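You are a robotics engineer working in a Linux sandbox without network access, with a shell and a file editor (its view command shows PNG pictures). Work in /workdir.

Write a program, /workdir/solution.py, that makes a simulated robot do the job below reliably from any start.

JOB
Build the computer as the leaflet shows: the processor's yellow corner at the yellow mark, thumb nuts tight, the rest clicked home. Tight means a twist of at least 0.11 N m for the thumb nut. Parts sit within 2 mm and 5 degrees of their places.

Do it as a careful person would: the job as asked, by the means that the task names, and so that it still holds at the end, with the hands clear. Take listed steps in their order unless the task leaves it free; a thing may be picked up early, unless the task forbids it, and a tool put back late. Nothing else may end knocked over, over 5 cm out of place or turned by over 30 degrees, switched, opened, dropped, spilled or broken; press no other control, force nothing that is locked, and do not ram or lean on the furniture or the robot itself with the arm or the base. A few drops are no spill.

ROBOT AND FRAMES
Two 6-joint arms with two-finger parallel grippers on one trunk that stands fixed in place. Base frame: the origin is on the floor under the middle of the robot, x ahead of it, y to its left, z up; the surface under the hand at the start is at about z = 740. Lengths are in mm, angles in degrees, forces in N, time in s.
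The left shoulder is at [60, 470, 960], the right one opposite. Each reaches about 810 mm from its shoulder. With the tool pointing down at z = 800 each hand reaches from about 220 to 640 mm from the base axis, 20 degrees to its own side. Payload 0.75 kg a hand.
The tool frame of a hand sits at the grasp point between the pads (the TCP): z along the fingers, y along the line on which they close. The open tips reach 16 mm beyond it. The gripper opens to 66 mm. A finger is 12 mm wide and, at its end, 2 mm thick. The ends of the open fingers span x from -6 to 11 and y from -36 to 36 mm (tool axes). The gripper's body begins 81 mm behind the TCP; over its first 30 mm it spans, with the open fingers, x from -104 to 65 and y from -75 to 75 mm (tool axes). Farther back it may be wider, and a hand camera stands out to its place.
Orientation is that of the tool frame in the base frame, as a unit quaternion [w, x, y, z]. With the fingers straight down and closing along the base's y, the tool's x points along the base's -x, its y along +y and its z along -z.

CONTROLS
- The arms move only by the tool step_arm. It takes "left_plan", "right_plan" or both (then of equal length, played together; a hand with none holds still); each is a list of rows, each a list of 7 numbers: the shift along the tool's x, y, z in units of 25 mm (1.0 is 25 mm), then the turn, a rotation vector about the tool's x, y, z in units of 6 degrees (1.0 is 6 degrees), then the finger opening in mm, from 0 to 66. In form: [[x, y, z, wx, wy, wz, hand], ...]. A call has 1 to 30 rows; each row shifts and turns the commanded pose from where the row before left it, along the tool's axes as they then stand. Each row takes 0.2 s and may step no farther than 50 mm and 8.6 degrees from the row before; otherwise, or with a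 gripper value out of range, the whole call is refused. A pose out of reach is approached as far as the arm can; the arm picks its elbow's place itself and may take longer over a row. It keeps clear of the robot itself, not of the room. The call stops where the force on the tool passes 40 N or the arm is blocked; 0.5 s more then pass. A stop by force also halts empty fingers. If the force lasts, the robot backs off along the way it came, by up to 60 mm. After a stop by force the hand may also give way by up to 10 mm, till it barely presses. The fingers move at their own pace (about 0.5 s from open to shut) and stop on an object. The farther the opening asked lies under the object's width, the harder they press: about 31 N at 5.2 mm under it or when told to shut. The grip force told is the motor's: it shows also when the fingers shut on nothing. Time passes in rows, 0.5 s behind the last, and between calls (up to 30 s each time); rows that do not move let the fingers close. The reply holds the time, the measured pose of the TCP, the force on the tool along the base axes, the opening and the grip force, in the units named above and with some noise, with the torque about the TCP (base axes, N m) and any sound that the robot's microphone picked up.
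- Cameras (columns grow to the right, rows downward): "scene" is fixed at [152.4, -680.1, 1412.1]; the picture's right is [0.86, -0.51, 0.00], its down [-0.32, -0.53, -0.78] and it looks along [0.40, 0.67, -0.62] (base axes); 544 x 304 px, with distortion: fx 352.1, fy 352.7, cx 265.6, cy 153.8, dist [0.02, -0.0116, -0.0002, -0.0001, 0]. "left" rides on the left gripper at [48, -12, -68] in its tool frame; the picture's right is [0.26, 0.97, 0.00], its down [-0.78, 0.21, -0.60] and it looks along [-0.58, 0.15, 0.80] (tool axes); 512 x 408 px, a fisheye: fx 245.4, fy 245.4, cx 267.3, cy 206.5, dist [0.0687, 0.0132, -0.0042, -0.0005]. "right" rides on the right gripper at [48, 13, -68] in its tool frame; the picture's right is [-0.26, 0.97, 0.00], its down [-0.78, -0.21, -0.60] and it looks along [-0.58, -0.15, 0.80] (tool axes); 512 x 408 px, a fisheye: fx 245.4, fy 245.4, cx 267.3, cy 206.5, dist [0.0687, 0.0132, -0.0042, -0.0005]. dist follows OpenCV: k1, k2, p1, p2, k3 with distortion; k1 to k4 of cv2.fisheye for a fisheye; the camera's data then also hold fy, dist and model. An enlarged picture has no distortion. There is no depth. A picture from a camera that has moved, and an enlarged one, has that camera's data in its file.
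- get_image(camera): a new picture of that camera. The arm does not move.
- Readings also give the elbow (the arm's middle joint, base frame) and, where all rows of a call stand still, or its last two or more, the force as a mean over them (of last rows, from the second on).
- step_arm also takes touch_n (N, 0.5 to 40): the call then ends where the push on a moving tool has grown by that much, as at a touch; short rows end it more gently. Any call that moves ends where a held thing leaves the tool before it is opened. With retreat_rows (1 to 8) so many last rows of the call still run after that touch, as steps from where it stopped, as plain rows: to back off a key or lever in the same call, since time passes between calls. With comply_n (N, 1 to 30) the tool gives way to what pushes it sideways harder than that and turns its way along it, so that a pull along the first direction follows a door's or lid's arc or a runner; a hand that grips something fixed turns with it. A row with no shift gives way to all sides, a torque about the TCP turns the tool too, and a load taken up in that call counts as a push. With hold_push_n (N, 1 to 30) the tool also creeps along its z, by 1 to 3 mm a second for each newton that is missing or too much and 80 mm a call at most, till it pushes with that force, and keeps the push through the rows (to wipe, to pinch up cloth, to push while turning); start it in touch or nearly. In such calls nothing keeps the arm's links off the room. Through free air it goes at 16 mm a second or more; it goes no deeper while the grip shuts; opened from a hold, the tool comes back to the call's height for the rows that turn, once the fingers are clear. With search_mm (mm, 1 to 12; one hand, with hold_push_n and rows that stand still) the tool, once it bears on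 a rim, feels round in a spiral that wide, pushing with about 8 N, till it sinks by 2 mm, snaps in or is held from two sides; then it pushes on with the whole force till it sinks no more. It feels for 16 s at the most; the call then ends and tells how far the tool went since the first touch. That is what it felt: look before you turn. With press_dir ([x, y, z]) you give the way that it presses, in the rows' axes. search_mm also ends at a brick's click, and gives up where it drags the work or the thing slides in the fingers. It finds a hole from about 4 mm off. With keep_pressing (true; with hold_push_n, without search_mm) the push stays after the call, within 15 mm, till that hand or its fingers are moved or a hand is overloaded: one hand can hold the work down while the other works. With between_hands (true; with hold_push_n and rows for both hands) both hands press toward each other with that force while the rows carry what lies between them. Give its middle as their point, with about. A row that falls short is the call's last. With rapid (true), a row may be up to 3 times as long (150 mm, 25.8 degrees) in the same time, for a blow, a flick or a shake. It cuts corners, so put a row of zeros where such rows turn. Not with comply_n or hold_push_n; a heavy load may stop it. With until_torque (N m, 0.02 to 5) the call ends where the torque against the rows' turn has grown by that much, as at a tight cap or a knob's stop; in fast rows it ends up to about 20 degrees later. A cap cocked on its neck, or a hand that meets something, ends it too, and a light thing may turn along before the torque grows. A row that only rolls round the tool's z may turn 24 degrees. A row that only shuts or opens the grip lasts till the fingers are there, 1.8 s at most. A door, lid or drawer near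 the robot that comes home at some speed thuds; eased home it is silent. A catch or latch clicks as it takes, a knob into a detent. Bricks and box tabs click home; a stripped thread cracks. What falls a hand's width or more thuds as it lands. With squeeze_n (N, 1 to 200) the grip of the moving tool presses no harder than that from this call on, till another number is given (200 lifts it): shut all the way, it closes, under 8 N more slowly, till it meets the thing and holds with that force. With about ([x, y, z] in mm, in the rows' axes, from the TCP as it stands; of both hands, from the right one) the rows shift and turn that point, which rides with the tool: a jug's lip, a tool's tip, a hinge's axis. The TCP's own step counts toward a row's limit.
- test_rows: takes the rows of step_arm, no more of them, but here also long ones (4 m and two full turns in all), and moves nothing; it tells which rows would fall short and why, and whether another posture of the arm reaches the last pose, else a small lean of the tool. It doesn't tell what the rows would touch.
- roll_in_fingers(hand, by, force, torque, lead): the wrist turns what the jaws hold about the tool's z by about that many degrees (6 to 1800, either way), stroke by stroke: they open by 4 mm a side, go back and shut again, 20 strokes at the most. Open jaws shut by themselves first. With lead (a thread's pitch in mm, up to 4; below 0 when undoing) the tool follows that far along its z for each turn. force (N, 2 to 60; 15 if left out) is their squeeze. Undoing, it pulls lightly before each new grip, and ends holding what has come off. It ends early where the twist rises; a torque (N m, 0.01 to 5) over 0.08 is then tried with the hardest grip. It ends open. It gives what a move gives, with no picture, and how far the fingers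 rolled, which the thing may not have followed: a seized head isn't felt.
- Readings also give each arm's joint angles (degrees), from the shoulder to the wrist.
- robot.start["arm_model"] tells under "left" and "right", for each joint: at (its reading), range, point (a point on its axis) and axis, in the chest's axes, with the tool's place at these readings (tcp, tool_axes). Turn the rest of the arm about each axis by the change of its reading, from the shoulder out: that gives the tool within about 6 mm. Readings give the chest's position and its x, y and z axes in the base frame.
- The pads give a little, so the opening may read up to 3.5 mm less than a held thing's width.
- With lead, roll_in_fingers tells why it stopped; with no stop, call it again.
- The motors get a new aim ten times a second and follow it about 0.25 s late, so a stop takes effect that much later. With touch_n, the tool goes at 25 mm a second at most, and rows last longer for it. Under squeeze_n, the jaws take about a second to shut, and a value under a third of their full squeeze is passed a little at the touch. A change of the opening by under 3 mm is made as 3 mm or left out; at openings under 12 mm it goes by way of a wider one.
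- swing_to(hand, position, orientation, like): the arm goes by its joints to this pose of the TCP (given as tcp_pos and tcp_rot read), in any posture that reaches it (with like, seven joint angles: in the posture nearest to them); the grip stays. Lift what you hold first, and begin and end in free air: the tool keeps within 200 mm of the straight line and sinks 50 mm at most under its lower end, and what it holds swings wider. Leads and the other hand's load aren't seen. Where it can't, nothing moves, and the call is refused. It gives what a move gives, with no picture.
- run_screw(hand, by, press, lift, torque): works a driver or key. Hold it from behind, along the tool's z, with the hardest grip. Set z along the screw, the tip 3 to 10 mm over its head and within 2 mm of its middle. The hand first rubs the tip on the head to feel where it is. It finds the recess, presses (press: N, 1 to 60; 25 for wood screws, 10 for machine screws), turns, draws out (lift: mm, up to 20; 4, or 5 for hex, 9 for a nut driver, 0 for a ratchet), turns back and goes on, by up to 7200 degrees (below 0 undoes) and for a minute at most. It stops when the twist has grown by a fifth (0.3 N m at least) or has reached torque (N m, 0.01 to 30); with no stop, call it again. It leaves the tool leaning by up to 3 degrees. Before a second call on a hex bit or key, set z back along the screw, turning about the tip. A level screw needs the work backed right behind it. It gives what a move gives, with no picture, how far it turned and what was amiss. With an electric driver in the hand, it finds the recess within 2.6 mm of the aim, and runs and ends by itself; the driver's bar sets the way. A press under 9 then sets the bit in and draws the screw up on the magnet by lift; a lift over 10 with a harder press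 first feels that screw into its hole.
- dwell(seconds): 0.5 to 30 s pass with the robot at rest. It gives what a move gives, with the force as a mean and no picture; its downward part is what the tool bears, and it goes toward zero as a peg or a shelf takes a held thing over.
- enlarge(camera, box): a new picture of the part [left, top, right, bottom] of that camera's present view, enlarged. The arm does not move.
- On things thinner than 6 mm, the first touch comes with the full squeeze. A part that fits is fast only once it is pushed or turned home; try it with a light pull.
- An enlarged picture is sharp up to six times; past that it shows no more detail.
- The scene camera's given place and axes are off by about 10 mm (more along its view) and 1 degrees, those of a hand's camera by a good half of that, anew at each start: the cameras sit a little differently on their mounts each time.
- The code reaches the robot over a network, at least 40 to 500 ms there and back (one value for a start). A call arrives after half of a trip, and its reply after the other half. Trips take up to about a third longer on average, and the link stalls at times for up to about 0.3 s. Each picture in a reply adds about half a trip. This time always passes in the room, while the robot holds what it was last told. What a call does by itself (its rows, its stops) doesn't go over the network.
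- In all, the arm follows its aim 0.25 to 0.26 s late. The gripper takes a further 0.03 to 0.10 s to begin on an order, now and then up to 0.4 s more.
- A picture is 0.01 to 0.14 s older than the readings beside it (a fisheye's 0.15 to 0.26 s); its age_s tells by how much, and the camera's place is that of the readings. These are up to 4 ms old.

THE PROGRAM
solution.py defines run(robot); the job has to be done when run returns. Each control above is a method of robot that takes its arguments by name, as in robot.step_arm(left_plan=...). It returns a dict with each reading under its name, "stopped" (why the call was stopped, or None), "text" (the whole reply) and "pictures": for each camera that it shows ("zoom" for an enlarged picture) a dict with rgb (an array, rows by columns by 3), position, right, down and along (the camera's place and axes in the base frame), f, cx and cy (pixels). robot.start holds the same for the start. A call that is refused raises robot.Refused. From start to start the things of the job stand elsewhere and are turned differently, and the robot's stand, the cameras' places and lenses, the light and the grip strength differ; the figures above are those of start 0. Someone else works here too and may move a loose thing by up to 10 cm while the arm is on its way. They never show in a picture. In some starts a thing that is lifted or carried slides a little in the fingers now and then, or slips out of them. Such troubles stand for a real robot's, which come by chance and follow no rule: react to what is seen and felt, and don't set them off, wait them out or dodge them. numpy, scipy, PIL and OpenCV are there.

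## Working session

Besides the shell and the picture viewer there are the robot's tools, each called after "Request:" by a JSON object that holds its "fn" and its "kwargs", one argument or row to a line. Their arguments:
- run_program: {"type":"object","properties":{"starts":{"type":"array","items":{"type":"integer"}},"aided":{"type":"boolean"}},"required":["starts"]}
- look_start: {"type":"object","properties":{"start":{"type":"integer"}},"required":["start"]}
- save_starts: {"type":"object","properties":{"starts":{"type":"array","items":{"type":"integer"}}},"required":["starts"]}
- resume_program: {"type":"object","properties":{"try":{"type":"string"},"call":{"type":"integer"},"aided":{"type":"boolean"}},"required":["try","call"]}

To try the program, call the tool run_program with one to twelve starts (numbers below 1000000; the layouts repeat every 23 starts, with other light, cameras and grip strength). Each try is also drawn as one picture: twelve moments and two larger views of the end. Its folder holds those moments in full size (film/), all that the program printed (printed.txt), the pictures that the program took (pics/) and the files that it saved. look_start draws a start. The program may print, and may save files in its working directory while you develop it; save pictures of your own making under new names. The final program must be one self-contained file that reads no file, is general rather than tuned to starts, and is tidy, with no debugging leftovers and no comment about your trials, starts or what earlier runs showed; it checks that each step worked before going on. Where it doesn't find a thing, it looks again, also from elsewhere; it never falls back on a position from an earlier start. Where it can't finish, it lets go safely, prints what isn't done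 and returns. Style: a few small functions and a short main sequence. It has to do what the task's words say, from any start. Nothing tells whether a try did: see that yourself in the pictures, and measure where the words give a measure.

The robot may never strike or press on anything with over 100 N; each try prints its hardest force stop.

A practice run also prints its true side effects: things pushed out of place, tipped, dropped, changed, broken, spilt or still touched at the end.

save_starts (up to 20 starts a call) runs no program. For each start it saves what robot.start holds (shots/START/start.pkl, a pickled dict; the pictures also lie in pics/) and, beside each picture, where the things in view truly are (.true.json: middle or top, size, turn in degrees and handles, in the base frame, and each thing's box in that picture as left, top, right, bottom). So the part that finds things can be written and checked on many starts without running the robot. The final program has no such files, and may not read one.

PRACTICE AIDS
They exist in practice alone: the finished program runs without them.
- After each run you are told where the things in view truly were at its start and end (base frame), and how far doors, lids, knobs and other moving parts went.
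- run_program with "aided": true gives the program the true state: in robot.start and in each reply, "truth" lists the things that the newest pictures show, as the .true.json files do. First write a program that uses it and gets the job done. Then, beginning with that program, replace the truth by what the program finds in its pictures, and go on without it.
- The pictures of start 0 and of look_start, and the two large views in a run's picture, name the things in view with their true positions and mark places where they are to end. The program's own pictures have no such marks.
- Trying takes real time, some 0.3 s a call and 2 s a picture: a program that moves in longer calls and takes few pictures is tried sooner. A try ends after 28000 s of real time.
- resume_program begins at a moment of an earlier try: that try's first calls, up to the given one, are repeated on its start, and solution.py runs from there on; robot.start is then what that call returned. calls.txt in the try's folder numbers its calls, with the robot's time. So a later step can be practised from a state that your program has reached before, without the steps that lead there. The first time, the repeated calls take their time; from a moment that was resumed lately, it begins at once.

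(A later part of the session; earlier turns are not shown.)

```bash
cd /workdir/dev; cat src/g_plan.py src/h_skills.py
```

```text
# ---------------------------------------------------------------- planning

TIP_SKIN, ROOT_SKIN, PALM_SKIN = Shape(FINGER[:1]).skin(4), Shape(FINGER[1:]).skin(10), PALM.skin(12)
FIXTURES = Shape(BENCH.solids[4:]).skin(6)
BALL = unit([(x, y, z) for x in (-1, 0, 1) for y in (-1, 0, 1) for z in (-1, 0, 1) if x or y or z])


def hand_skin(arm, opening):
    """Points on a hand in the tool frame, and the room that each of them wants."""
    fingers = [(skin + Y * opening / 2) * [1, s, 1] for skin in (TIP_SKIN, ROOT_SKIN) for s in (1, -1)]
    camera = apply(EYES[arm.side], 10.5 * BALL - 11 * Z)
    points = np.vstack(fingers + [camera, PALM_SKIN])
    return points, np.interp(points[:, 2], [-100, -60, 0], [5, 3.5, 0])


def room(scene, arm, tool, opening, moved=None):
    """The room that a hand has to spare at a pose, with some parts put at other poses."""
    points, wanted = hand_skin(arm, opening)
    points, moved = apply(tool, points), moved or {}
    bodies = [scene.bench, scene.leaflet] + [Body(p.shape, moved.get(p, p.pose)) for p in scene.parts if p.seen or p in moved]
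    return min((body.distance(points) - wanted).min() for body in bodies)


def headroom(scene, arm, tool):
    """The room round a hand and its load on the way somewhere."""
    points = hand_skin(arm, arm.width)[0][::3]
    if arm.held:
        points = np.vstack([points, apply(inv(arm.grasp.pose), arm.held.kind.skin)])
    points = apply(tool, points)
    bodies = [scene.bench, scene.leaflet] + [p for p in scene.parts if p.seen and p is not arm.held]
    return min(body.distance(points).min() for body in bodies)


def gape(grasp):
    """How far to open the fingers round a part."""
    return min(OPEN, grasp.width + 11)


def reach_cost(arm, tools, spare=0):
    """What it costs to work at one or many poses: infinite out of reach, more near the joints' limits or leaning."""
    margin = np.minimum(arm.margin(tools), arm.margin(shifted(tools, 25 * Z)) + 2)
    lean = np.arccos(np.clip(-tools[..., 2, 2], -1, 1))
    return np.where(margin > 0, 3 * np.exp((spare - np.maximum(margin, 0)) / 2.5) + 0.25 * lean * (1 + lean ** 2), np.inf)


def room_cost(scene, arm, part, pose, grasp):
    spare = np.inf
    for lift, opening in ((0, gape(grasp)), (14, gape(grasp)), (0, grasp.width + 1)):
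        moved = {part: pose if opening > grasp.width + 1 else shifted(pose, -999 * Z)}
        spare = min(spare, room(scene, arm, shifted(pose @ grasp.pose, lift * Z), opening, moved))
        if spare <= 0:
            return np.inf
    return 2 * np.exp(-spare)


def elbow_room(scene, arm, q, other_q=None):
    """The room between an arm and the other one."""
    other = scene.other(arm)
    balls = other.balls(other.q if other_q is None else other_q)
    return (np.linalg.norm(arm.balls(q)[:, None] - balls, axis=2) - RADII - RADII[:, None]).min()


def travel(scene, arm, goal, shoo=True):
    """Carry a hand to a pose, high enough to clear everything."""
    start = arm.tool
    for height in np.arange(min(start[2, 3], goal[2, 3]), 330, 15):
        high = [shifted(T, Z * max(0, height - T[2, 3])) for T in (start, goal)]
        ends = arm.solve(high[0], arm.q), arm.solve(high[1])
        count = int(max(np.abs(ends[1] - ends[0]).max() / 7, np.linalg.norm(gap(*high)[:3]) / 30)) + 2
        across = list(np.linspace(*ends, count))
        if all(headroom(scene, arm, arm.true(q)) > 24 for q in across):
            break
    down = [arm.solve(between(high[1], goal, s), ends[1]) for s in np.linspace(0, 1, int((high[1] - goal)[2, 3] / 15) + 2)]
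    if shoo and not scene.other(arm).held and min(elbow_room(scene, arm, q) for q in across + down) < 25:
        park(scene, scene.other(arm))
    if high[0][2, 3] > start[2, 3] + 1:
        arm.follow(arm.line(start, high[0], 15)[:-2])
    arm.swing(arm.q + arm.slack(arm.q).mean(0))
    if min(abs(q[4]) for q in across) < 12:
        for q in across[4::5] + across[-1:]:
            arm.swing(q + arm.slack(q).mean(0))
        across = []
    arm.follow(across + down)


def park(scene, arm):
    side = np.sign(SHOULDER[arm.side][1])
    travel(scene, arm, frame(arm.shoulder + [230, -60 * side, 20], aimed(-15 * side, 0)), shoo=False)


def viewpoint(arm, point, azimuth, tilt, roll, distance):
    """The tool pose from which a hand's camera sees a point just past the fingers."""
    R = aimed(azimuth, tilt, roll) @ rot(18 * Y)
    return frame(point - distance * aimed(azimuth, tilt)[:, 2] - R @ arm.eye[:3, 3], R)


def visible(scene, camera, points, other, q, without):
    """The share of some points that a camera can see past the other arm, at these joint angles, and the parts."""
    rays, far = unit(points - camera), np.linalg.norm(points - camera, axis=1)
    bodies = other.bodies(q) + [scene.bench, scene.leaflet] + [p for p in scene.parts if p.seen and p not in without]
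    balls = other.balls(q)[:16] - camera
    along = np.clip(rays @ balls.T, 0, far[:, None])
    hidden = ((balls ** 2).sum(1) - 2 * along * (rays @ balls.T) + along ** 2 < RADII[:16] ** 2).any(1)
    return np.mean((cast(bodies, camera, rays)[0] > far - 1) & ~hidden)


def vantage(scene, arm, part, pose, dislike, trip=()):
    """The cost and pose of a hand's best view of a part at a pose, clear of the other arm's joint angles in `trip`."""
    points, point = apply(pose, part.kind.skin[::max(1, len(part.kind.skin) // 60)]), apply(pose, part.shape.middle)
    other, options = scene.other(arm), []
    for azimuth, tilt, roll, distance in product(range(-180, 180, 15), (12, 25, 38, 50, 60), (0, 180), (170, 220, 280, 340)):
        tool = viewpoint(arm, point, azimuth, tilt, roll, distance + part.shape.radius / 2)
        if arm.margin(tool) > 4:
            q = arm.solve(tool)
            options.append((distance / 400 + dislike(azimuth, tilt) + np.abs(q - arm.q).max() / 400, tool, q))
    best = np.inf, None
    for cost, tool, q in sorted(options, key=lambda option: option[0]):
        if cost < best[0] and all(elbow_room(scene, arm, q, at) > 35 for at in trip) and headroom(scene, arm, tool) > 28:
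            cost += 3 * (1 - visible(scene, (tool @ arm.eye)[:3, 3], points, other, trip[0] if trip else other.q, [part]))
            best = min(best, (cost, tool), key=lambda option: option[0])
    return best


def approach(scene, part, dislike):
    """Take the hand that can see a part best to where it does."""
    views = [(*vantage(scene, arm, part, part.pose, dislike), arm) for arm in scene.arms]
    _, tool, arm = min(views, key=lambda view: view[0])
    if tool is None:
        raise Trouble('no camera gets a view of the %s' % part.kind.name)
    arm.opening = OPEN
    travel(scene, arm, tool)
    return arm


def watch(scene, arm, part, pose, tool, start):
    """Take a free hand to where it sees a part well at a pose, out of the way of the other hand's trip there."""
    other, closing = scene.other(arm), heading(tool[:3, 1])
    trip = [other.solve(tool), other.solve(start), *np.linspace(*(other.solve(shifted(T, 60 * Z)) for T in (tool, start)), 5)]
    _, post = vantage(scene, arm, part, pose, lambda azimuth, tilt: np.sin(np.radians(azimuth - closing)) ** 2 + abs(tilt - 48) / 40, trip)
    if post is not None:
        arm.opening = OPEN
        travel(scene, arm, post)
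        scene.track_build(arm)
        snap('post', scene.look(arm, apply(pose, part.shape.middle), part.shape.radius + 25))


class Rooms:
    """What the lack of room round a part costs for each grasp, worked out only once."""

    def __init__(self, scene, part):
        self.scene, self.part, self.known = scene, part, {}

    def __call__(self, a, pose, g):
        grasp = self.part.kind.grasps[g]
        key = a, ((pose @ grasp.pose).round(1) + 0.0).tobytes()
            self.known[key] = room_cost(self.scene, self.scene.arms[a], self.part, pose, grasp)


def cheapest(tables, extra, limit=15):
    """The least cost in each of some tables, and its index; `extra` adds to an index's cost, and is slow to ask."""
    rows, asked = np.array(tables).reshape(len(tables), -1), set()
    while True:
        fresh = set(rows.argmin(1)[rows.min(1) < limit]) - asked
        if not fresh:
            return np.where(rows.min(1) < limit, rows.min(1), np.inf), np.array(np.unravel_index(rows.argmin(1), np.shape(tables[0]))).T
        for k in fresh:
            rows[:, k] += extra(*np.unravel_index(k, np.shape(tables[0])))
        asked |= fresh


class Carry:
    """The best hand and grasp for taking a part from one pose to another, or to one that is like it."""

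    def __init__(self, scene, part, start, goal, force=0, limit=15):
        kind, rooms, ends = part.kind, Rooms(scene, part), part.kind.alike(goal)
        costs = np.array([[reach_cost(arm, end @ kind.tools, force / 10) for end in ends] for arm in scene.arms])
        costs += [[reach_cost(arm, start @ kind.tools) + kind.costs] for arm in scene.arms]
        costs += np.abs(wrap(np.array(kind.turns)))[:, None] / 900
        (self.cost,), ((a, e, g),) = cheapest(
            [costs], lambda a, e, g: rooms(a, start, g) + (rooms(a, start, g) < limit and rooms(a, ends[e], g)), limit)
        self.arm, self.grasp, self.end = scene.arms[a], kind.grasps[g], ends[e]


def free_spots(scene, part):
    """Some poses in which a part can rest on the near side of the mat, with room round it."""
    kind, rng = part.kind, np.random.default_rng(0)
    points = np.vstack([FIXTURES] + [apply(other.pose, other.kind.skin) for other in scene.parts if other.seen and other is not part])
    points = points[(points[:, 0] < 20) & (points[:, 2] < 45)]
    spots = [frame((x, y, 0), rot(Z * turn)) @ kind.rest for x, y, turn in rng.uniform((-165, -240, 0), (-85, 280, 360), (1500, 3))]
    feet = kind.hull[apply(kind.rest, kind.hull)[:, 2] < 2]
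    return [spot for spot in spots if apply(spot, feet)[:, 0].min() > -172
            and kind.shape.distance(apply(inv(spot), points), 8).min() > 6][:300]


def plan_relay(scene, part, goal, force, limit):
    """The first of two carries by way of a free spot on the mat, if they cost less than the limit."""
    kind, spots = part.kind, free_spots(scene, part)
    ends = [[np.min([reach_cost(arm, end @ kind.tools) for end in kind.alike(pose)[::1 if pose is goal else 99]], 0) + kind.costs
             for pose in (part.pose, goal)] for arm in scene.arms]
    rough = [np.min([reach_cost(arm, spot @ kind.tools) + end for arm, end in zip(scene.arms, ends)], (0, 2)).sum() for spot in spots]
    best = None
    for k in np.argsort(rough)[:25]:
        if rough[k] > limit - (1.5 if best else 0):
            break
        second = Carry(scene, part, spots[k], goal, force, limit)
        first = Carry(scene, part, part.pose, spots[k], 0, limit - second.cost) if second.cost < limit else second
        if first.cost + second.cost < limit:
            limit, best = first.cost + second.cost, first
    return best


# ---------------------------------------------------------------- picking and placing

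def begin(scene):
    """Find the kit and each camera's place in the first pictures."""
    shots = [Shot(arm.sample, arm.tool @ arm.eye) for arm in scene.arms]
    for arm, shot in zip(scene.arms, shots):
        scene.calibrate_eye(arm, [shot])
        shot.pose = arm.tool @ arm.eye
    scene.find_kit(shots)
    for arm, shot in zip(scene.arms, shots):
        for _ in range(2):
            shot.pose = arm.tool @ arm.eye
            scene.locate(arm, [shot])
        snap('begin', [shot])


SURVEY = ((-100, 300, -10, 0, 0), (60, 270, -10, 30, 70), (-110, 90, -45, 10, -80), (60, 60, -45, 35, 0))


def survey(scene):
    """Look over the whole bench with both hands."""
    shots = []
    for arm in scene.arms:
        side = np.sign(SHOULDER[arm.side][1])
        for x, y, azimuth, tilt, roll in SURVEY:
            travel(scene, arm, viewpoint(arm, np.array([x, y * side, 0]), azimuth * side, tilt, roll * side, 300))
            shots += scene.look(arm)
            snap('survey', shots[-1:]); say(arm.errors[:11], arm.margin(arm.tool))
    return shots


def take_stock(scene, shots):
    """Check which parts are where the kit keeps them, and search the shots for the others."""
    for part in scene.parts[1:]:
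        part.seen = spot(scene, part, shots, anywhere=False)
    for part in scene.parts[1:]:
        if not part.seen:
            spot(scene, part, shots)


def study(scene, part):
    """Measure a part from two sides, starting from a rough idea of its place; tells whether it is there."""
    shots, rays = [], []
    for _ in range(4):
        arm = approach(scene, part, lambda azimuth, tilt: abs(tilt - 30) / 60
                       + sum(max(0, 2 - angle(ray, aimed(azimuth, tilt)[:, 2]) / 25) for ray in rays))
        before = part.middle
        shots += scene.look(arm, part.middle, part.shape.radius + 15)
        snap('study', shots[-2:])
        if not spot(scene, part, shots):
            return False
        rays = rays * bool(np.linalg.norm(part.middle - before) < 15) + [unit(part.middle - shots[-1].pose[:3, 3])]
        for spread in ([4, 4, 4, 8, 8, 8], [1.5, 1.5, 1.5, 3, 3, 3]):
            fit = scene.fit(part, shots[-4:], np.array(spread) * np.repeat([1, min(1, 45 / part.shape.radius)], 3))
            part.pose = fit.move @ part.pose if fit.good else part.pose
        part.level()
        say('study', fit.score, part.middle, part.pose[:3, 2], heading(part.pose[:3, 0]))
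        if len(rays) > 1 and fit.score > 0.55:
            return True
    return fit.good


def find(scene, part):
    """Find a loose part where it was last seen, or else anywhere on the bench."""
    if part.seen and study(scene, part):
        return
    part.seen = False
    if not (spot(scene, part, survey(scene)) and study(scene, part)):
        part.seen = False
        raise Trouble('the %s is not to be seen' % part.kind.name)


def close_in(scene, arm, part, grasp):
    """Bring the open fingers round a part, with a look at each stage."""
    arm.opening = gape(grasp)
    travel(scene, arm, shifted(part.pose @ grasp.pose, 45 * Z))
    for height, spread in ((20, [3, 3, 0.5, 0.7, 0.7, 3]), (0, [1, 1, 0.3, 0.3, 0.3, 1])):
        shots = scene.look(arm, part.middle, part.shape.radius, without=[part])
        fit, _ = scene.measure(part, shots, np.diag(spread) ** 2)
        say('pick look', fit.score, fit.change); snap('pick', shots)
        if fit.score < 0.45 or (height and not spot(scene, part, shots[:1], anywhere=False)):
            part.sure = False
            raise Trouble('the %s is not where it was' % part.kind.name)
        arm.move(shifted(part.pose @ grasp.pose, height * Z), 6)


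def grab(arm, tool, width):
    ok = arm.settle(shifted(tool, 0.4 * Z), within=(1.0, 0.9, 1.0), tries=8)
    say('at grasp', ok, gap(arm.tool, tool))
    arm.grip(0)
    say('gripped', arm.width, gap(arm.tool, tool), arm.force)
    if not width - 4.5 < arm.width < width + 1.5:
        raise Trouble('the fingers did not close as they should')


def pick(scene, arm, part, grasp):
    """Grip a part, lift it and see how it sits in the fingers."""
    close_in(scene, arm, part, grasp)
    part.rested, part.sure = part.pose, False
    grab(arm, part.pose @ grasp.pose, grasp.width)
    arm.held, arm.grasp = part, Grasp(grasp.pose, grasp.width)
    arm.grasp.pose = inv(part.pose) @ arm.tool
    arm.move(shifted(arm.tool, 25 * Z), 5)
    ok = scene.measure_held(arm, [scene.look(arm, part.middle, part.shape.radius)])
    say('lifted', ok, arm.width, gap(arm.grasp.pose @ frame(PINCH), grasp.pose @ frame(PINCH)), arm.force)


def foot(arm):
    """Where the held part's foot is in the tool frame."""
    return inv(arm.grasp.pose)[:3, 3]


def sight(scene, arm, goal, host):
    """Measure the held part against what it goes into, with both cameras."""
    part = arm.held
    point, radius = (part.middle + goal[:3, 3]) / 2, part.shape.radius + 12
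    own = scene.look(arm, point, radius, close=[host])
    good = scene.measure_held(arm, [scene.look(scene.other(arm), point, radius, close=[host]), own])
    say('sight', good, gap(part.pose, goal), gap(arm.grasp.pose @ frame(PINCH), arm.grasp.meant @ frame(PINCH)))
    return good


def align(scene, arm, goal, host, height):
    """Bring the held part to some height over its goal, by sight."""
    askew = np.clip(40 / arm.held.shape.radius, 0.4, 1.2)
    for _ in range(4):
        sight(scene, arm, goal, host)
        hover = shifted(arm.held.like(goal), height * Z)
        miss = gap(arm.held.pose, hover)
        if np.hypot(*miss[:2]) < 1.5 and -2 < miss[2] < 3 and np.abs(miss[3:]).max() < askew:
            return
        if np.linalg.norm(miss[:3]) > 5:
            arm.move(shifted(hover, 1.5 * Z) @ arm.grasp.pose, 4)
        ok = arm.settle(hover @ arm.grasp.pose, foot(arm), (1, 1.5, 0.8 * askew), 4)
        say(' settled', ok, gap(arm.held.pose, hover))


def lodged(part, goal, seat):
    """Whether a part is so far into its seat that it can stand there alone."""
    *aside, height = gap(part.pose, goal)[:3]
    return height < seat.inside and np.hypot(*aside) < (2 if height < 1.5 else 1)


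def click_home(arm, point, most):
    for push in range(8, most + 1, 6):
        if not arm.clicked:
            arm.press(point, -push * Z)
            say('press', push, apply(arm.tool, point), arm.force, arm.width, arm.q[1])
    return arm.clicked


def insert(scene, arm, seat, goal, host):
    """Peck the held part into its seat, with a fresh look now and then."""
    part, rng = arm.held, np.random.default_rng(len(SAY))
    arm.clicked, rim = False, seat.entry
    for peck in range(24):
        if peck % 4 == 0:
            align(scene, arm, goal, host, rim + 5)
            goal = part.like(goal)
        aim = shifted(goal, np.r_[rng.normal(size=2) * min(0.03 * peck, 0.4), 0])
        left = arm.lower(aim @ arm.grasp.pose, foot(arm), rim)
        say('peck', peck, gap(part.pose, goal), arm.force)
        if left < seat.inside + 1 or arm.clicked:
            if click_home(arm, foot(arm), seat.force):
                return
            arm.press(foot(arm), -4 * Z)
            if sight(scene, arm, goal, host) and lodged(part, goal, seat):
                return
        arm.relax(foot(arm))
        rim = seat.entry if peck % 4 == 3 or left > seat.entry - 3 else max(left, min(seat.entry, 5))
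        arm.move(shifted(goal, (rim + (5 if rim == seat.entry else 3)) * Z) @ arm.grasp.pose, 4, free=rim == seat.entry)
    raise Trouble('the %s does not go into its place' % part.kind.name)


def push_home(scene, part, seat, host):
    """Click a part home with shut fingertips on its top."""
    top = apply(part.pose, [0, 0, part.kind.top])
    options = []
    for arm, azimuth, tilt, roll in product(scene.arms, range(-180, 180, 15), range(0, 46, 15), (0, 180)):
        R = aimed(azimuth, tilt, roll)
        tip = np.array([2.8 - 4.5 * np.sign(R[2, 0]) * (tilt > 0), 0, 15.5])
        tool = frame(top - R @ tip, R)
        options.append((reach_cost(arm, tool, 4) + tilt / 120, arm, tool, tip))
    for cost, arm, tool, tip in sorted(options, key=lambda option: option[0]):
        if cost < np.inf and room(scene, arm, shifted(tool, -4 * Z), 0, {part: shifted(part.pose, -8 * Z)}) > 1:
            break
    else:
        raise Trouble('no finger reaches the %s' % part.kind.name)
    say('push', arm.side, cost, angle(tool[:3, 2], -Z))
    arm.opening, arm.clicked = 0, False
    travel(scene, arm, shifted(tool, 15 * Z))
    scene.look(arm, top, 40, close=[host])
    arm.settle(shifted(tool, 6 * Z), tip, (1, 2, 2))
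    arm.lower(shifted(tool, -2 * Z), tip, 2)
    clicked = click_home(arm, tip, seat.force + 6)
    arm.relax(tip)
    arm.move(shifted(arm.tool, 30 * Z), 5)
    return clicked


def release(arm):
    arm.relax(foot(arm))
    arm.held = None
    arm.grip(gape(arm.grasp))
    arm.move(shifted(arm.tool, 30 * Z), 5)


def inspect(scene, arm, part, host):
    """Measure a part that has been let go, with both cameras."""
    prior, good = np.diag([1.5, 1.5, 2, 2, 2, 2]) ** 2, False
    for eye in (scene.other(arm), arm):
        shots = scene.look(eye, part.middle, part.shape.radius + 10, close=[host])
        fit, prior = scene.measure(part, shots, prior)
        good |= fit.good
        snap('inspect %.2f' % fit.score, shots)
    return good


def set_down(scene, arm, pose):
    """Put the held part down on the bench."""
    part = arm.held
    travel(scene, arm, shifted(pose, 14 * Z) @ arm.grasp.pose)
    scene.measure_held(arm, [scene.look(arm, part.middle, part.shape.radius + 12)])
    arm.settle(shifted(pose, 6 * Z) @ arm.grasp.pose, foot(arm), (2, 1.5, 1.2), 4)
    arm.lower(shifted(pose, -3 * Z) @ arm.grasp.pose, foot(arm), 0)
    release(arm)
    part.pose = pose
    part.level()


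def plan_carry(scene, seat, part):
    """The carry that takes a part to its seat, after a change of hands or grasp if that is needed."""
    carry = Carry(scene, part, part.pose, scene.goal(seat), seat.force)
    if carry.cost > 4 and part.kind.rest is not None:
        first = plan_relay(scene, part, scene.goal(seat), seat.force, min(carry.cost - 1.5, 15))
        if first:
            say('relay', carry.cost, first.cost, first.arm.side, untwist(first.end))
            pick(scene, first.arm, part, first.grasp)
            set_down(scene, first.arm, first.end)
            find(scene, part)
            carry = Carry(scene, part, part.pose, scene.goal(seat), seat.force)
    if carry.cost == np.inf:
        part.sure = False
        raise Trouble('no hand can take the %s to its place' % part.kind.name)
    return carry


def install(scene, seat, part):
    """Fetch a part and put it into its seat, while the other hand's camera watches."""
    host, carry = scene.named(seat.host)[0], plan_carry(scene, seat, part)
    arm, watcher, grasp, place = carry.arm, scene.other(carry.arm), carry.grasp, inv(host.pose) @ carry.end
    say('INSTALL', part.kind.name, arm.side, carry.cost, untwist(grasp.pose), angle(grasp.pose[:3, 2], -Z), arm.margin(carry.end @ grasp.pose))
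    hover = shifted(carry.end, (seat.entry + 5) * Z)
    watch(scene, watcher, part, hover, hover @ grasp.pose, part.pose @ grasp.pose)
    post = watcher.q
    pick(scene, arm, part, grasp)
    travel(scene, arm, shifted(host.pose @ place, (seat.entry + 14) * Z) @ arm.grasp.pose)
    if np.abs(watcher.q - post).max() > 5:
        watch(scene, watcher, part, hover, hover @ grasp.pose, arm.tool)
    insert(scene, arm, seat, host.pose @ place, host)
    part.clicked = arm.clicked
    release(arm)
    part.pose = part.like(scene.goal(seat))
    good = inspect(scene, arm, part, host)
    say('DONE', part.kind.name, good, arm.clicked, gap(part.pose, part.like(scene.goal(seat))))
    if not good and not part.clicked:
        raise Trouble('the %s is not to be seen in its place' % part.kind.name)
```

```bash
cd /workdir/dev; cat src/i_screw.py src/j_drag.py src/k_main.py x8.py h.py xc.py build.py
```

```text
# ---------------------------------------------------------------- thumb nuts

PITCH, RUN, STRIDE = 0.8, 4.7, 7


def plan_strokes(scene, nut, seat):
    """The hand, and the longest sweep of grasps round a nut's head that it can make clockwise."""
    best = (0,)
    for arm, tilt, roll in product(scene.arms, (0, 15, 25, 35, 45, 55, 65), (0, 180)):
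        R = [aimed(azimuth, tilt, roll) for azimuth in range(180, -360, -STRIDE)]
        tools = [frame(seat[:3, 3] + 37 * Z - turn @ PINCH, turn) for turn in R]
        sweep = []
        for tool, margin in zip(tools, [min(arm.margin(tool), arm.margin(shifted(tool, 20 * Z))) for tool in tools]):
            fits = margin > 2 and room(scene, arm, tool, 32, {nut: seat}) > 1
            sweep = sweep + [tool] if fits else []
            worth = min(len(sweep), 26) - tilt / 30
            if worth > best[0]:
                best = worth, arm, sweep[-26:]
    return best[1:]


def screw(scene, nut, seat, height):
    """Turn a nut down its stud, stroke by stroke, until the fingers slip on it."""
    arm, sweep = plan_strokes(scene, nut, seat)
    say('strokes', arm.side, len(sweep) * STRIDE, angle(sweep[0][:3, 2], -Z))
    arm.opening = 32
    travel(scene, arm, shifted(sweep[len(sweep) // 2], 30 * Z))
    snap('screw', scene.look(arm, nut.middle, 35))
    arm.move(shifted(sweep[len(sweep) // 2], height * Z), 5)
    done, twists, tight = 0, [], False
    while done < (height / PITCH + 3) * 360 and not tight:
        lift = max(0, height - PITCH * done / 360) * Z
        back = [arm.solve(shifted(tool, lift)) for tool in sweep[:(len(sweep) if done else len(sweep) // 2)][::-1]]
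        arm.follow(back + back[-1:], opening=32)
        miss = arm.miss(shifted(sweep[0], lift), PINCH)
        if done < 360:
            arm.settle(shifted(sweep[0], lift), within=(1, 1.5, 2))
        arm.follow([arm.solve(shifted(tool, lift - Z)) for tool in sweep + sweep[-1:]], False, opening=0)
        done += STRIDE * (len(sweep) - 1)
        twists.append(arm.moment[2])
        say(done, miss, arm.miss(shifted(sweep[-1], lift), PINCH), arm.moment, arm.force, arm.width)
        if arm.width < 10:
            raise Trouble('the thumb nut is not on its stud')
        tight = done > (height / PITCH + 0.4) * 360 and min(twists[-2:]) > np.median(twists[:len(twists) // 2 + 1]) + 0.06
    arm.grip(32)
    arm.move(shifted(arm.tool, 30 * Z), 6)
    return arm, tight


# ---------------------------------------------------------------- drawing the plate within reach

RUB_RADIUS, LEEWAY = 130, 38


def strayed(pose):
    return np.linalg.norm(apply(pose, PLATE.middle) - PLATE.middle)


def plate_poses(scene, limit):
    """The poses within a distance from its first place to which the plate can slide without meeting anything."""
    plate = scene.parts[0]
    points = np.vstack([FIXTURES] + [apply(part.pose, part.kind.skin) for part in scene.parts if part.seen and not part.fitted])
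    points = points[(points[:, 2] < 30) & (np.abs(points[:, 1] - 25) < 250)]
    poses = [turned(frame((x, y, 0)), Z * turn, PLATE.middle + [x, y, 0])
             for turn, x, y in product(range(-6, 19, 6), range(-44, 1, 4), range(-34, 77, 10))]
    return [pose for pose in poses if strayed(pose) <= limit
            and all(PLATE.distance(apply(inv(between(plate.pose, pose, share)), points), 4).min() > 3 for share in (1, 0.6))]


def handle_costs(scene, pose):
    """What it costs to draw the plate to a pose with each hand and grasp: the pull has to turn it as wanted."""
    plate = scene.parts[0]
    shift, turn = apply(pose, PLATE.middle) - plate.middle, np.radians(gap(pose, plate.pose)[5])
    levers = (plate.pose @ plate.kind.tools @ [*PINCH, 1])[:, :3] - plate.middle
    way = np.hypot(np.linalg.norm(shift), RUB_RADIUS * turn) + 1e-6
    awry = (RUB_RADIUS ** 2 * turn - np.cross(levers, shift)[:, 2]) / way
    return np.array([(reach_cost(arm, plate.pose @ plate.kind.tools) + reach_cost(arm, pose @ plate.kind.tools)) / 2
                     + (awry / 40) ** 2 + np.linalg.norm(shift) / 150 + abs(turn) * 2 for arm in scene.arms])


def prospects(scene, steps, poses):
    """What some steps will cost with the plate at each of some poses."""
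    plate, before, total = scene.parts[0], {}, 0
    for seat in steps:
        part = next(part for part in scene.named(seat.name) if not part.fitted and part not in before)
        kind, rooms, ends = part.kind, Rooms(scene, part), part.kind.alike(scene.goal(seat))
        fetch = np.array([[reach_cost(arm, part.pose @ kind.tools)] for arm in scene.arms])
        fetch = np.minimum(fetch, 5 if kind.rest is None else 1.5) + kind.costs
        if kind.turns is ANY_TURN:
            ends, fetch = ends[:1], 0
        tools = ends[:, None] @ kind.tools
        tables = [fetch + np.array([reach_cost(arm, pose @ inv(plate.pose) @ tools.reshape(-1, 4, 4), seat.force / 10)
                                    .reshape(len(ends), -1) for arm in scene.arms]) for pose in poses]
        costs = np.minimum(cheapest(tables, lambda a, e, g: rooms(a, ends[e], g), 9)[0], 9)
        total = total + costs + np.maximum(costs - 3, 0)
        before[part], part.pose = part.pose, ends[0]
    for part, pose in before.items():
        part.pose = pose
    return total


def plan_drag(scene, steps, limit):
    """The hand, grasp and new pose of the plate that make some steps easiest, if the gain is worth a drag."""
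    plate, poses = scene.parts[0], plate_poses(scene, limit)
    rooms = Rooms(scene, plate)
    costs, how = cheapest([handle_costs(scene, pose) for pose in poses], lambda a, g: rooms(a, plate.pose, g), 4)
    poses, how, costs = np.array(poses)[costs < 4], how[costs < 4], costs[costs < 4]
    now, *then = prospects(scene, steps, [plate.pose, *poses]) + [1.5 * (strayed(pose) > LEEWAY) for pose in (plate.pose, *poses)]
    if len(poses) and (strayed(plate.pose) > limit + 6 or min(then + costs) < now - 2):
        best = np.argmin(then + costs)
        say('DRAG', now, then[best], costs[best], apply(poses[best], PLATE.middle) - PLATE.middle, rotvec(poses[best])[2], how[best][0], apply(plate.kind.tools[how[best][1]], PINCH))
        return scene.arms[how[best][0]], plate.kind.grasps[how[best][1]], poses[best]


def drag(scene, arm, grasp, pose):
    """Draw the plate over the mat, and see where it has got to."""
    plate, build = scene.parts[0], scene.build()
    arm.opening = gape(grasp)
    travel(scene, arm, shifted(plate.pose @ grasp.pose, 35 * Z))
    snap('handle', scene.look(arm, apply(plate.pose @ grasp.pose, PINCH), 50, close=build))
    arm.move(plate.pose @ grasp.pose, 6)
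    grab(arm, plate.pose @ grasp.pose, grasp.width)
    start = arm.tool
    try:
        arm.haul(pose @ inv(plate.pose) @ start)
    finally:
        *shift, _ = apply(arm.tool, PINCH) - apply(start, PINCH)
        for part in build:
            part.pose = shifted(turned(part.pose, gap(arm.tool, start)[5] * Z, apply(start, PINCH)), [*shift, 0])
    arm.grip(gape(grasp))
    arm.move(shifted(arm.tool, 35 * Z), 6)
    arm = approach(scene, plate, lambda azimuth, tilt: tilt / 60)
    for spread in (10, 2):
        scene.track_build(arm, spread)


def bring_within_reach(scene, steps, limit):
    for _ in range(3):
        plan = plan_drag(scene, steps, limit)
        if not plan:
            return
        try:
            drag(scene, *plan)
        except Trouble as trouble:
            recover(scene, trouble)


# ---------------------------------------------------------------- the job

def recover(scene, trouble):
    """Put back what a hand still holds, and draw the open hands clear."""
    print('Trouble: %s.' % trouble); say('TROUBLE', trouble); snap('trouble')
    for arm in scene.arms:
        for _ in range(3):
            try:
                arm.swing(arm.q + arm.slack(arm.q).mean(0))
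                if arm.held:
                    arm.move(shifted(arm.tool, 30 * Z), 5)
                    set_down(scene, arm, arm.held.rested)
                elif arm.tool[2, 3] < 120:
                    arm.grip(arm.width + 11 if arm.opening == 0 and arm.width > 2 else arm.opening)
                    arm.move(shifted(arm.tool, 40 * Z), 5)
                break
            except Trouble:
                continue


def choose(scene, steps):
    """Of the parts that fit the first of these steps, the one that leaves the easiest ones for the later steps."""
    seats = [seat for seat in steps if seat.name == steps[0].name]
    parts = [part for part in scene.named(steps[0].name) if not part.fitted]
    costs = {(seat, part): min(Carry(scene, part, part.pose, scene.goal(seat), seat.force, 6).cost, 6) if part.seen else 9
             for seat in seats for part in parts if len(parts) > 1}
    return min(permutations(parts), key=lambda order: sum(
        costs.get(pair, 0) * (1.1 if pair[0] is steps[0] else 1) for pair in zip(seats, order)))[0]


def misfit(part, goal):
    """How far a part's foot is beside and above a goal, and how far the corners are off for its lean."""
    goal = part.like(goal)
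    *aside, height = gap(part.pose, goal)[:3]
    return np.hypot(*aside), height, np.linalg.norm(gap(part.pose, goal)[3:])


def in_seat(scene, seat, part):
    """Whether a part is in its seat, but for a last push or turn."""
    aside, height, lean = misfit(part, scene.goal(seat))
    if seat.force or part.kind.name == 'thumb nut':
        return part.clicked or (aside < 2.5 and height < seat.inside + 1 and lean < 8)
    return aside < 2 and height < 1.6 and lean < 3.5


def secure(scene, seat, part):
    """Tighten a part or click it home, and check that it is."""
    host, goal = scene.named(seat.host)[0], part.like(scene.goal(seat))
    if part.kind.name == 'thumb nut':
        goal = shifted(goal, -RUN * Z)
        arm, tight = screw(scene, part, goal, np.clip(misfit(part, goal)[1] + 1.5, 0, RUN))
        part.pose = goal
        seen = inspect(scene, arm, part, host)
        say('screwed', tight, seen, misfit(part, goal))
        if not (seen and misfit(part, goal)[1] < (2.5 if tight else 1)):
            raise Trouble('the thumb nut is not down')
    elif seat.force and not part.clicked and not push_home(scene, part, seat, host):
        raise Trouble('the %s does not click' % part.kind.name)
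    part.pose, part.sure, part.fitted = goal, True, True


def do_step(scene, steps):
    """Do the first of these steps; after any trouble, look afresh and go on from what is there."""
    seat, part = steps[0], choose(scene, steps)
    for _ in range(6):
        try:
            if not part.sure:
                find(scene, part)
            if not in_seat(scene, seat, part):
                install(scene, seat, part)
            if not in_seat(scene, seat, part):
                raise Trouble('the %s does not sit right' % seat.name)
            secure(scene, seat, part)
            return True
        except Trouble as trouble:
            recover(scene, trouble)
    return False
def experiment(scene):
    begin(scene); take_stock(scene,survey(scene))
    for k,seat in enumerate(STEPS[:LAST]):
        if k in (1,9): bring_within_reach(scene,STEPS[1:9] if k==1 else STEPS[9:],100 if k==1 else LEEWAY)
        ok=do_step(scene,STEPS[k:]); say('STEP',k,ok,'wall %.0f cpu %.0f'%(time.time()-T0,time.process_time())); checkpoint('s%d'%k)
        if not ok: break
    for arm in scene.arms: park(scene,arm)
T0=time.time()
LAST=3


# ======== development harness
import pickle, base64, traceback, time, zlib
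np.set_printoptions(precision=2,suppress=True,linewidth=200)
class Counted:
    def __init__(s, robot, n): s._r=robot; s.n=n; s.start=robot.start; s.Refused=robot.Refused; s.last=robot.start; s.t=0; s.truth={}
    def __getattr__(s,k):
        f=getattr(s._r,k)
        def g(**a):
            if k!='test_rows': s.n+=1
            r=f(**a)
            if 'time_s' in r: s.last=r; s.t=r['time_s']
            extra=[l for l in r['text'].split('\n') if l.strip() and not l.startswith(('left_','right_','time_s','chest','left joints allow','right joints allow'))]
            if extra and k not in ('get_image','enlarge'): SAY.append('   #%d %s: '%(s.n,k)+' | '.join(extra)[:260])
            if 'truth' in r: s.truth=r['truth']
            return r
        return g
def get_state(scene):
    ix={id(p):i for i,p in enumerate(scene.parts)}
    arms=[dict({k:v for k,v in vars(a).items() if k not in ('robot','held','grasp','sample')},sample=dict(a.sample,rgb=np.zeros(a.sample['rgb'].shape[:2]+(0,))),held=ix.get(id(a.held)),grasp=dict(vars(a.grasp)) if a.grasp else None) for a in scene.arms]
    parts=[{k:v for k,v in vars(p).items() if k not in ('shape','kind')} for p in scene.parts]
    rest={k:v for k,v in vars(scene).items() if k not in ('robot','arms','parts','bench','leaflet')}
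    return pickle.dumps((arms,parts,rest))
def set_state(blob,robot=None):
    arms,parts,rest=pickle.loads(blob)
    scene=Scene.__new__(Scene); scene.robot=robot; vars(scene).update(rest)
    scene.bench, scene.leaflet = Body(BENCH, frame()), Body(LEAFLET, frame())
    scene.parts=[Part(kind, home) for kind in KINDS.values() for home in kind.homes]
    for p,d in zip(scene.parts,parts): vars(p).update(d)
    scene.arms=[]
    for d in arms:
        a=Arm.__new__(Arm); vars(a).update(d); a.robot=robot
        a.held=None if d['held'] is None else scene.parts[d['held']]
        if d['grasp']: a.grasp=Grasp.__new__(Grasp); vars(a.grasp).update(d['grasp'])
        scene.arms.append(a)
    return scene
LOG=[]; CK={}; G={}
def snap(label,shots=()):
    sc=G['scene']
    LOG.append((sc.robot.n,label,[({k:v for k,v in vars(s).items() if k not in ('slopes','rgb','hands')},cv2.imencode('.jpg',s.rgb,[1,96])[1]) for s in shots],get_state(sc)))
SAY=[]
def say(*a):
    r=G['scene'].robot; SAY.append(' '.join(map(str,['[%d %.0fs]'%(r.n,r.t),*[round(float(x),2) if isinstance(x,(float,np.floating)) else x for x in a]])))
def checkpoint(name):
    sc=G['scene']
    sc.arms[0].call('dwell',seconds=0.5)
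    CK[name]=(sc.robot.n,get_state(sc)); say('checkpoint',name)
def run(robot):
    try:
        if RESUME:
            n,blob=pickle.loads(zlib.decompress(base64.b64decode(RESUME)))
            r=Counted(robot,n); G['scene']=set_state(blob,r)
        else:
            r=Counted(robot,0); G['scene']=Scene(r)
        experiment(G['scene'])
    except Exception: SAY.append(traceback.format_exc(limit=-6)); print(traceback.format_exc(limit=-1)[-200:])
    finally:
        say('end'); open('say.txt','w').write('\n'.join(SAY)+'\n'); pickle.dump(LOG,open('log.pkl','wb')); pickle.dump(CK,open('ck.pkl','wb'))
import os,re
def start_number(): return int(re.findall(r'\d+',os.getcwd())[-1])
# python build.py experiment.py [run-folder checkpoint]
import sys,glob,pickle,base64,zlib
src=''.join(open(f).read() for f in sorted(glob.glob('/workdir/dev/src/*.py')))
res=None
if len(sys.argv)>2:
    d=glob.glob('/workdir/runs/%s*'%sys.argv[2])[0]; ck=pickle.load(open(d+'/ck.pkl','rb'))[sys.argv[3]]
    res=base64.b64encode(zlib.compress(pickle.dumps(ck))); print('resume',d.split('/')[-1],'call',ck[0])
open('/workdir/solution.py','w').write(src+open('/workdir/dev/h.py').read()+'RESUME=%r\n'%res+open('/workdir/dev/xc.py').read()+open(sys.argv[1]).read())
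```

```bash
cd /workdir/dev; cat src/b_vision.py; cat src/a_geom.py | grep -n "^def \|^class \|    def "; cat vl.py
```

```text
# ---------------------------------------------------------------- pictures and model fitting

def tone(rgb):
    """Colours on a scale on which shade and colour cast are mere offsets."""
    return np.log(np.asarray(rgb, np.float32) + 18)


class Shot:
    """A picture and the pose of the camera that took it."""

    def __init__(self, picture, pose, hands=()):
        self.rgb, self.pose, self.hands = picture['rgb'], pose, list(hands)
        self.size = np.array(self.rgb.shape[1::-1])
        self.f = np.array([picture['f'], picture.get('fy', picture['f'])])
        self.c = np.array([picture['cx'], picture['cy']]) - 0.5
        self.model = picture.get('model')
        self.k = picture.get('dist')
        self.slopes = {}

    def bend(self, a):
        """Distorted radius in focal lengths at an angle from the axis."""
        if self.model == 'fisheye':
            return a * (1 + sum(k * a ** (2 * i + 2) for i, k in enumerate(self.k)))
        r = np.tan(np.minimum(a, 1.4))
        return r * (1 + self.k[0] * r ** 2 + self.k[1] * np.minimum(r, 1.2) ** 4) if self.model else r

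    def project(self, points):
        q = apply(inv(self.pose), points)
        r = np.maximum(np.hypot(q[..., 0], q[..., 1]), 1e-9)
        a = np.minimum(np.arctan2(r, q[..., 2]), 1.6)
        return q[..., :2] * (self.bend(a) / r)[..., None] * self.f + self.c

    def rays(self, pixels):
        q = (pixels - self.c) / self.f
        r = np.maximum(np.linalg.norm(q, axis=-1), 1e-9)
        table = np.linspace(0, 1.4, 1500)
        a = np.interp(r, self.bend(table), table)
        return np.concatenate([q * (np.sin(a) / r)[..., None], np.cos(a)[..., None]], -1) @ self.pose[:3, :3].T

    def inside(self, pixels, margin=4):
        ok = ((pixels > margin) & (pixels < self.size - 1 - margin)).all(-1)
        if self.model == 'fisheye':
            ok &= np.linalg.norm(pixels - self.c, axis=-1) < 1.1 * self.f[0] - margin
        return ok

    def slope(self, blur):
        """Colour gradients along x and y, scaled to the height of a step."""
        if blur not in self.slopes:
            smooth = cv2.GaussianBlur(tone(self.rgb), (0, 0), blur)
            gain = 2.5 * np.hypot(blur, 1) / 8
            self.slopes[blur] = np.dstack([cv2.Sobel(smooth, -1, 1, 0, scale=gain),
                                           cv2.Sobel(smooth, -1, 0, 1, scale=gain)])
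        return self.slopes[blur]


def lookup(image, pixels):
    flat = pixels.reshape(len(pixels), -1, 2).astype(np.float32)
    parts = [cv2.remap(image[..., i:i + 3], flat, None, cv2.INTER_LINEAR) for i in range(0, image.shape[2], 3)]
    return np.concatenate(parts, -1).reshape(*pixels.shape[:-1], -1)


class Edges:
    """The edges of some bodies that a shot should show, with the colour step across each."""

    def __init__(self, shot, bodies, others, gap=5.0):
        self.shot = shot
        eye = shot.pose[:3, 3]
        found = [self.facing(body, gap) for body in bodies]
        points, tangents, weight = (np.concatenate(part) for part in zip(*found))
        pixels = shot.project(points)
        along = unit(shot.project(points + 0.1 * tangents) - pixels)
        across = along[:, ::-1] * [-1, 1]
        n, distance = len(points), np.linalg.norm(points - eye, axis=1)
        sides = [shot.rays(pixels + side * across) for side in (1.2, -1.2)]
        depth, index, normal, colour = cast(bodies + others, eye, np.vstack([unit(points - eye), *sides]))
        ok = (depth[:n] > distance - 0.4) & (np.minimum(depth[n:2 * n], depth[2 * n:]) > distance * 0.96 - 2)
        tones = tone(np.nan_to_num(colour[n:], nan=120))
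        step = tones[:n] - tones[n:]
        size = np.linalg.norm(step, axis=1)
        known = (index[n:2 * n] >= 0) & (index[2 * n:] >= 0)
        crease = (normal[n:2 * n] * normal[2 * n:]).sum(1) < 0.8
        signed = size > np.where(known, 0.4, 1.2)
        ok &= signed | ((crease | (size > 0.15)) & (np.maximum(tones[:n], tones[n:]).max(1) > 4.0))
        self.points, self.pixels, self.across = points[ok], pixels[ok], across[ok]
        self.step, self.signed = unit(step)[ok].astype(np.float32), signed[ok]
        self.weight = (weight * np.where(signed, np.minimum(size, 1), 0.3))[ok]

    def facing(self, body, gap):
        """Samples of one body that face the camera, thinned to a gap in pixels."""
        shot, rows = self.shot, body.shape.samples
        view = apply(inv(body.pose), shot.pose[:3, 3]) - rows[:, :3]
        front = [(view * rows[:, k:k + 3]).sum(1) > 0 for k in (6, 9)]
        sharp = (rows[:, 6:9] * rows[:, 9:12]).sum(1) < 0.8
        rows = rows[(front[0] != front[1]) | (front[0] & sharp)]
        points, tangents = apply(body.pose, rows[:, :3]), rows[:, 3:6] @ body.pose[:3, :3].T
        pixels = shot.project(points)
        length = np.linalg.norm(shot.project(points + tangents * rows[:, 12:13]) - pixels, axis=1)
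        total = np.cumsum(np.minimum(length, gap) * shot.inside(pixels)) // gap
        keep = np.diff(total, prepend=0) > 0
        return points[keep], tangents[keep], rows[keep, 13]

    def motion(self, base):
        """Pixel motion of the samples per unit of each of the six pose changes in the base frame."""
        local = apply(inv(base), self.points)
        moves = [self.shot.project(apply(base @ twist(0.05 * d), local)) for d in np.eye(6)]
        return (np.stack(moves, -1) - self.pixels[..., None]) / 0.05

    def response(self, pixels, blur, some=slice(None)):
        """How well the picture at these pixels (samples by trials) looks like each edge, from 0 to 1."""
        g = lookup(self.shot.slope(blur), pixels)
        across, step = self.across[some, None].astype(np.float32), self.step[some, None]
        normal = g[..., :3] * across[..., :1] + g[..., 3:] * across[..., 1:]
        skew = np.linalg.norm(g[..., :3] * across[..., 1:] - g[..., 3:] * across[..., :1], axis=-1)
        size = np.linalg.norm(normal, axis=-1)
        match = (normal * step).sum(-1)
        match = np.where(self.signed[some, None], match - 0.4 * np.sqrt(np.maximum(size ** 2 - match ** 2, 0)), size)
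        match = np.maximum(match - 0.7 * skew, 0)
        return match / (match + 0.25)

    def measure(self, reach, blur):
        """Offset to the best edge nearby along each sample's normal, and its strength."""
        offsets = np.arange(-reach, reach + 0.1, 0.5)
        score = self.response(self.pixels[:, None] + offsets[:, None] * self.across[:, None], blur)
        peak = (score[:, 1:-1] >= score[:, :-2]) & (score[:, 1:-1] > score[:, 2:])
        best = (score[:, 1:-1] * peak * np.exp(-0.7 * (offsets[1:-1] / reach) ** 2)).argmax(1)
        rows = np.arange(len(best))
        a, b, c = (score[rows, best + k] for k in range(3))
        exact = offsets[best + 1] + 0.25 * np.clip((c - a) / np.maximum(2 * b - a - c, 1e-6), -1, 1)
        return exact, b * peak[rows, best] * (b > 0.15)


class Fit:
    """The rigid move that lays some bodies onto their edges in the shots.

    `spread` gives the expected error (mm and degrees) along and about the axes of `base`:
    six numbers, or the square root of a covariance matrix.
    """

    def __init__(self, shots, bodies, others, base, spread, search=True):
        self.shots, self.bodies, self.others = shots, bodies, others
        self.base, self.spread = base, np.diag(spread) if np.ndim(spread) == 1 else spread
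        self.change, self.score, self.count = np.zeros(6), 0.0, 0
        self.doubt = self.spread @ self.spread.T
        if search:
            self.search()
        for reach, blur in ((5, 1.3), (3, 0.9)):
            self.refine(reach, blur)

    @property
    def move(self):
        return self.base @ twist(self.change) @ inv(self.base)

    @property
    def good(self):
        return self.score > 0.4 and self.count > 12

    def edges(self, gap):
        bodies = [Body(b.shape, self.move @ b.pose) for b in self.bodies]
        found = [Edges(shot, bodies, self.others, gap) for shot in self.shots]
        return [e for e in found if len(e.points) > 3]

    def search(self, trials=500):
        """Annealed random search through the expected error, from blurred to sharp."""
        rng = np.random.default_rng(0)
        sets = []
        for e in self.edges(5):
            some = rng.permutation(len(e.points))[:400 // len(self.shots)]
            sets.append((e, some, e.motion(self.base)[some] @ self.spread))
        if not sets:
            return
        motion = np.concatenate([m for _, _, m in sets])
        metric = np.einsum('nij,nik->jk', motion, motion) / len(motion)
        wide = np.sqrt(np.trace(metric))
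        pool, blurs = np.zeros((1, 6)), [b for b in (9, 6, 6, 4, 4, 2.5, 2.5, 1.3) if b < max(0.5 * wide, 3)]
        for k, blur in enumerate(blurs):
            scatter = np.linalg.cholesky(np.linalg.inv(np.eye(6) + (k > 0) * metric / blur ** 2))
            count = trials * (1 if k else 4)
            pool = np.vstack([pool, pool[rng.integers(len(pool), size=count)] + rng.normal(size=(count, 6)) @ scatter.T])
            score = sum(e.weight[some] @ e.response(e.pixels[some, None] + np.einsum('nij,tj->nti', m, pool), blur, some)
                        for e, some, m in sets) / sum(e.weight[some].sum() for e, some, _ in sets)
            pool = pool[np.argsort(0.002 * (pool ** 2).sum(1) - score)[:24 if k < 3 else 8]]
        self.change = self.spread @ pool[0]

    def refine(self, reach, blur):
        """Robust least squares on the distances to the nearest matching edges."""
        found = self.edges(4)
        if not found:
            self.score, self.count = 0.0, 0
            return
        base = self.base @ twist(self.change)
        J = np.vstack([np.einsum('ni,nij->nj', e.across, e.motion(base)) for e in found])
        offset, strength = (np.concatenate(part) for part in zip(*(e.measure(reach, blur) for e in found)))
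        weight = np.concatenate([e.weight for e in found])
        prior, d = np.linalg.inv(self.spread @ self.spread.T), np.zeros(6)
        for scale in np.geomspace(0.6 * reach, 0.25 * reach, 6):
            w = weight * strength / (1 + ((offset - J @ d) / scale) ** 2) ** 2
            information = J.T @ (J * w[:, None]) + prior
            d = np.linalg.solve(information, J.T @ (w * offset) - prior @ self.change)
        self.change = untwist(twist(self.change) @ twist(d))
        good = (np.abs(offset - J @ d) < 1.3) & (strength > 0)
        self.score, self.count = (weight * good).sum() / weight.sum(), int(good.sum())
        self.doubt = np.linalg.inv(information)


def hue(rgb):
    """Colour without its brightness."""
    t = tone(rgb)
    return t - t.mean(-1, keepdims=True)
14:def unit(v):
19:def rot(v):
24:def rotvec(R):
28:def frame(p=(0, 0, 0), R=None):
36:def inv(T):
40:def apply(T, points):
44:def twist(d):
49:def untwist(T):
53:def turned(T, v, about):
58:def shifted(T, v):
62:def angle(a, b):
66:def heading(v):
70:def wrap(a):
76:class Solid:
79:    def __init__(self, points, colour, side=None, weight=1.0):
91:def prism(outline, z0, z1, colour, **more):
95:def box(x0, x1, y0, y1, z0, z1, colour, **more):
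99:def block(x, y, dx, dy, z0, z1, colour, **more):
103:def disc(x, y, r, z0, z1, colour, sides=16, turn=0, **more):
109:class Shape:
112:    def __init__(self, solids, spacing=1.0):
134:    def cast(self, origin, rays):
152:    def skin(self, spacing):
163:    def dots(self, count):
179:    def distance(self, points, within=30):
192:class Body:
195:    def __init__(self, shape, pose):
198:    def distance(self, points):
202:def cast(bodies, origin, rays):
# python vw.py run 'indices' cols [scale] [raw]   : overlays of logged looks
exec(open('/workdir/dev/lib.py').read()); exec(open('/workdir/dev/h.py').read())
def load(run): return pickle.load(open(glob.glob('/workdir/runs/%s*'%run)[0]+'/log.pkl','rb'))
def unpack(entry):
    n,label,shots,state=entry; out=[]
    for d,j in shots:
        s=Shot.__new__(Shot); vars(s).update(d); s.slopes={}; s.rgb=cv2.imdecode(j,1); out.append(s)
    sc=set_state(state)
    for s in out: s.hands=sc.hands()
    return sc,out
def face(shot,origin,u,v,ur,vr,ppm,grid=5):
    a=np.arange(*ur,1/ppm); b=np.arange(*vr,1/ppm)[::-1]
    P=origin+a[None,:,None]*u+b[:,None,None]*v
    im=cv2.remap(shot.rgb[:,:,::-1].copy(),shot.project(P).astype(np.float32),None,cv2.INTER_CUBIC)
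    im=(255*(im/255.)**.65).astype(np.uint8)
    for x in np.arange(np.ceil(ur[0]/grid)*grid,ur[1],grid):
        c=int(round((x-ur[0])*ppm)); im[::6,min(c,im.shape[1]-1)]=(0,255,255); cv2.putText(im,'%g'%x,(c-8,11),0,.38,(255,255,255),1,cv2.LINE_AA)
    for y in np.arange(np.ceil(vr[0]/grid)*grid,vr[1],grid):
        r=len(b)-1-int(round((y-vr[0])*ppm)); im[r,::6]=(0,255,255); cv2.putText(im,'%g'%y,(0,r+4),0,.38,(255,255,255),1,cv2.LINE_AA)
    return im
def side(shot,origin,ur,vr,ppm,grid=5):
    d=origin-shot.pose[:3,3]; return face(shot,origin,unit(np.cross(d,Z)),Z,ur,vr,ppm,grid)
```

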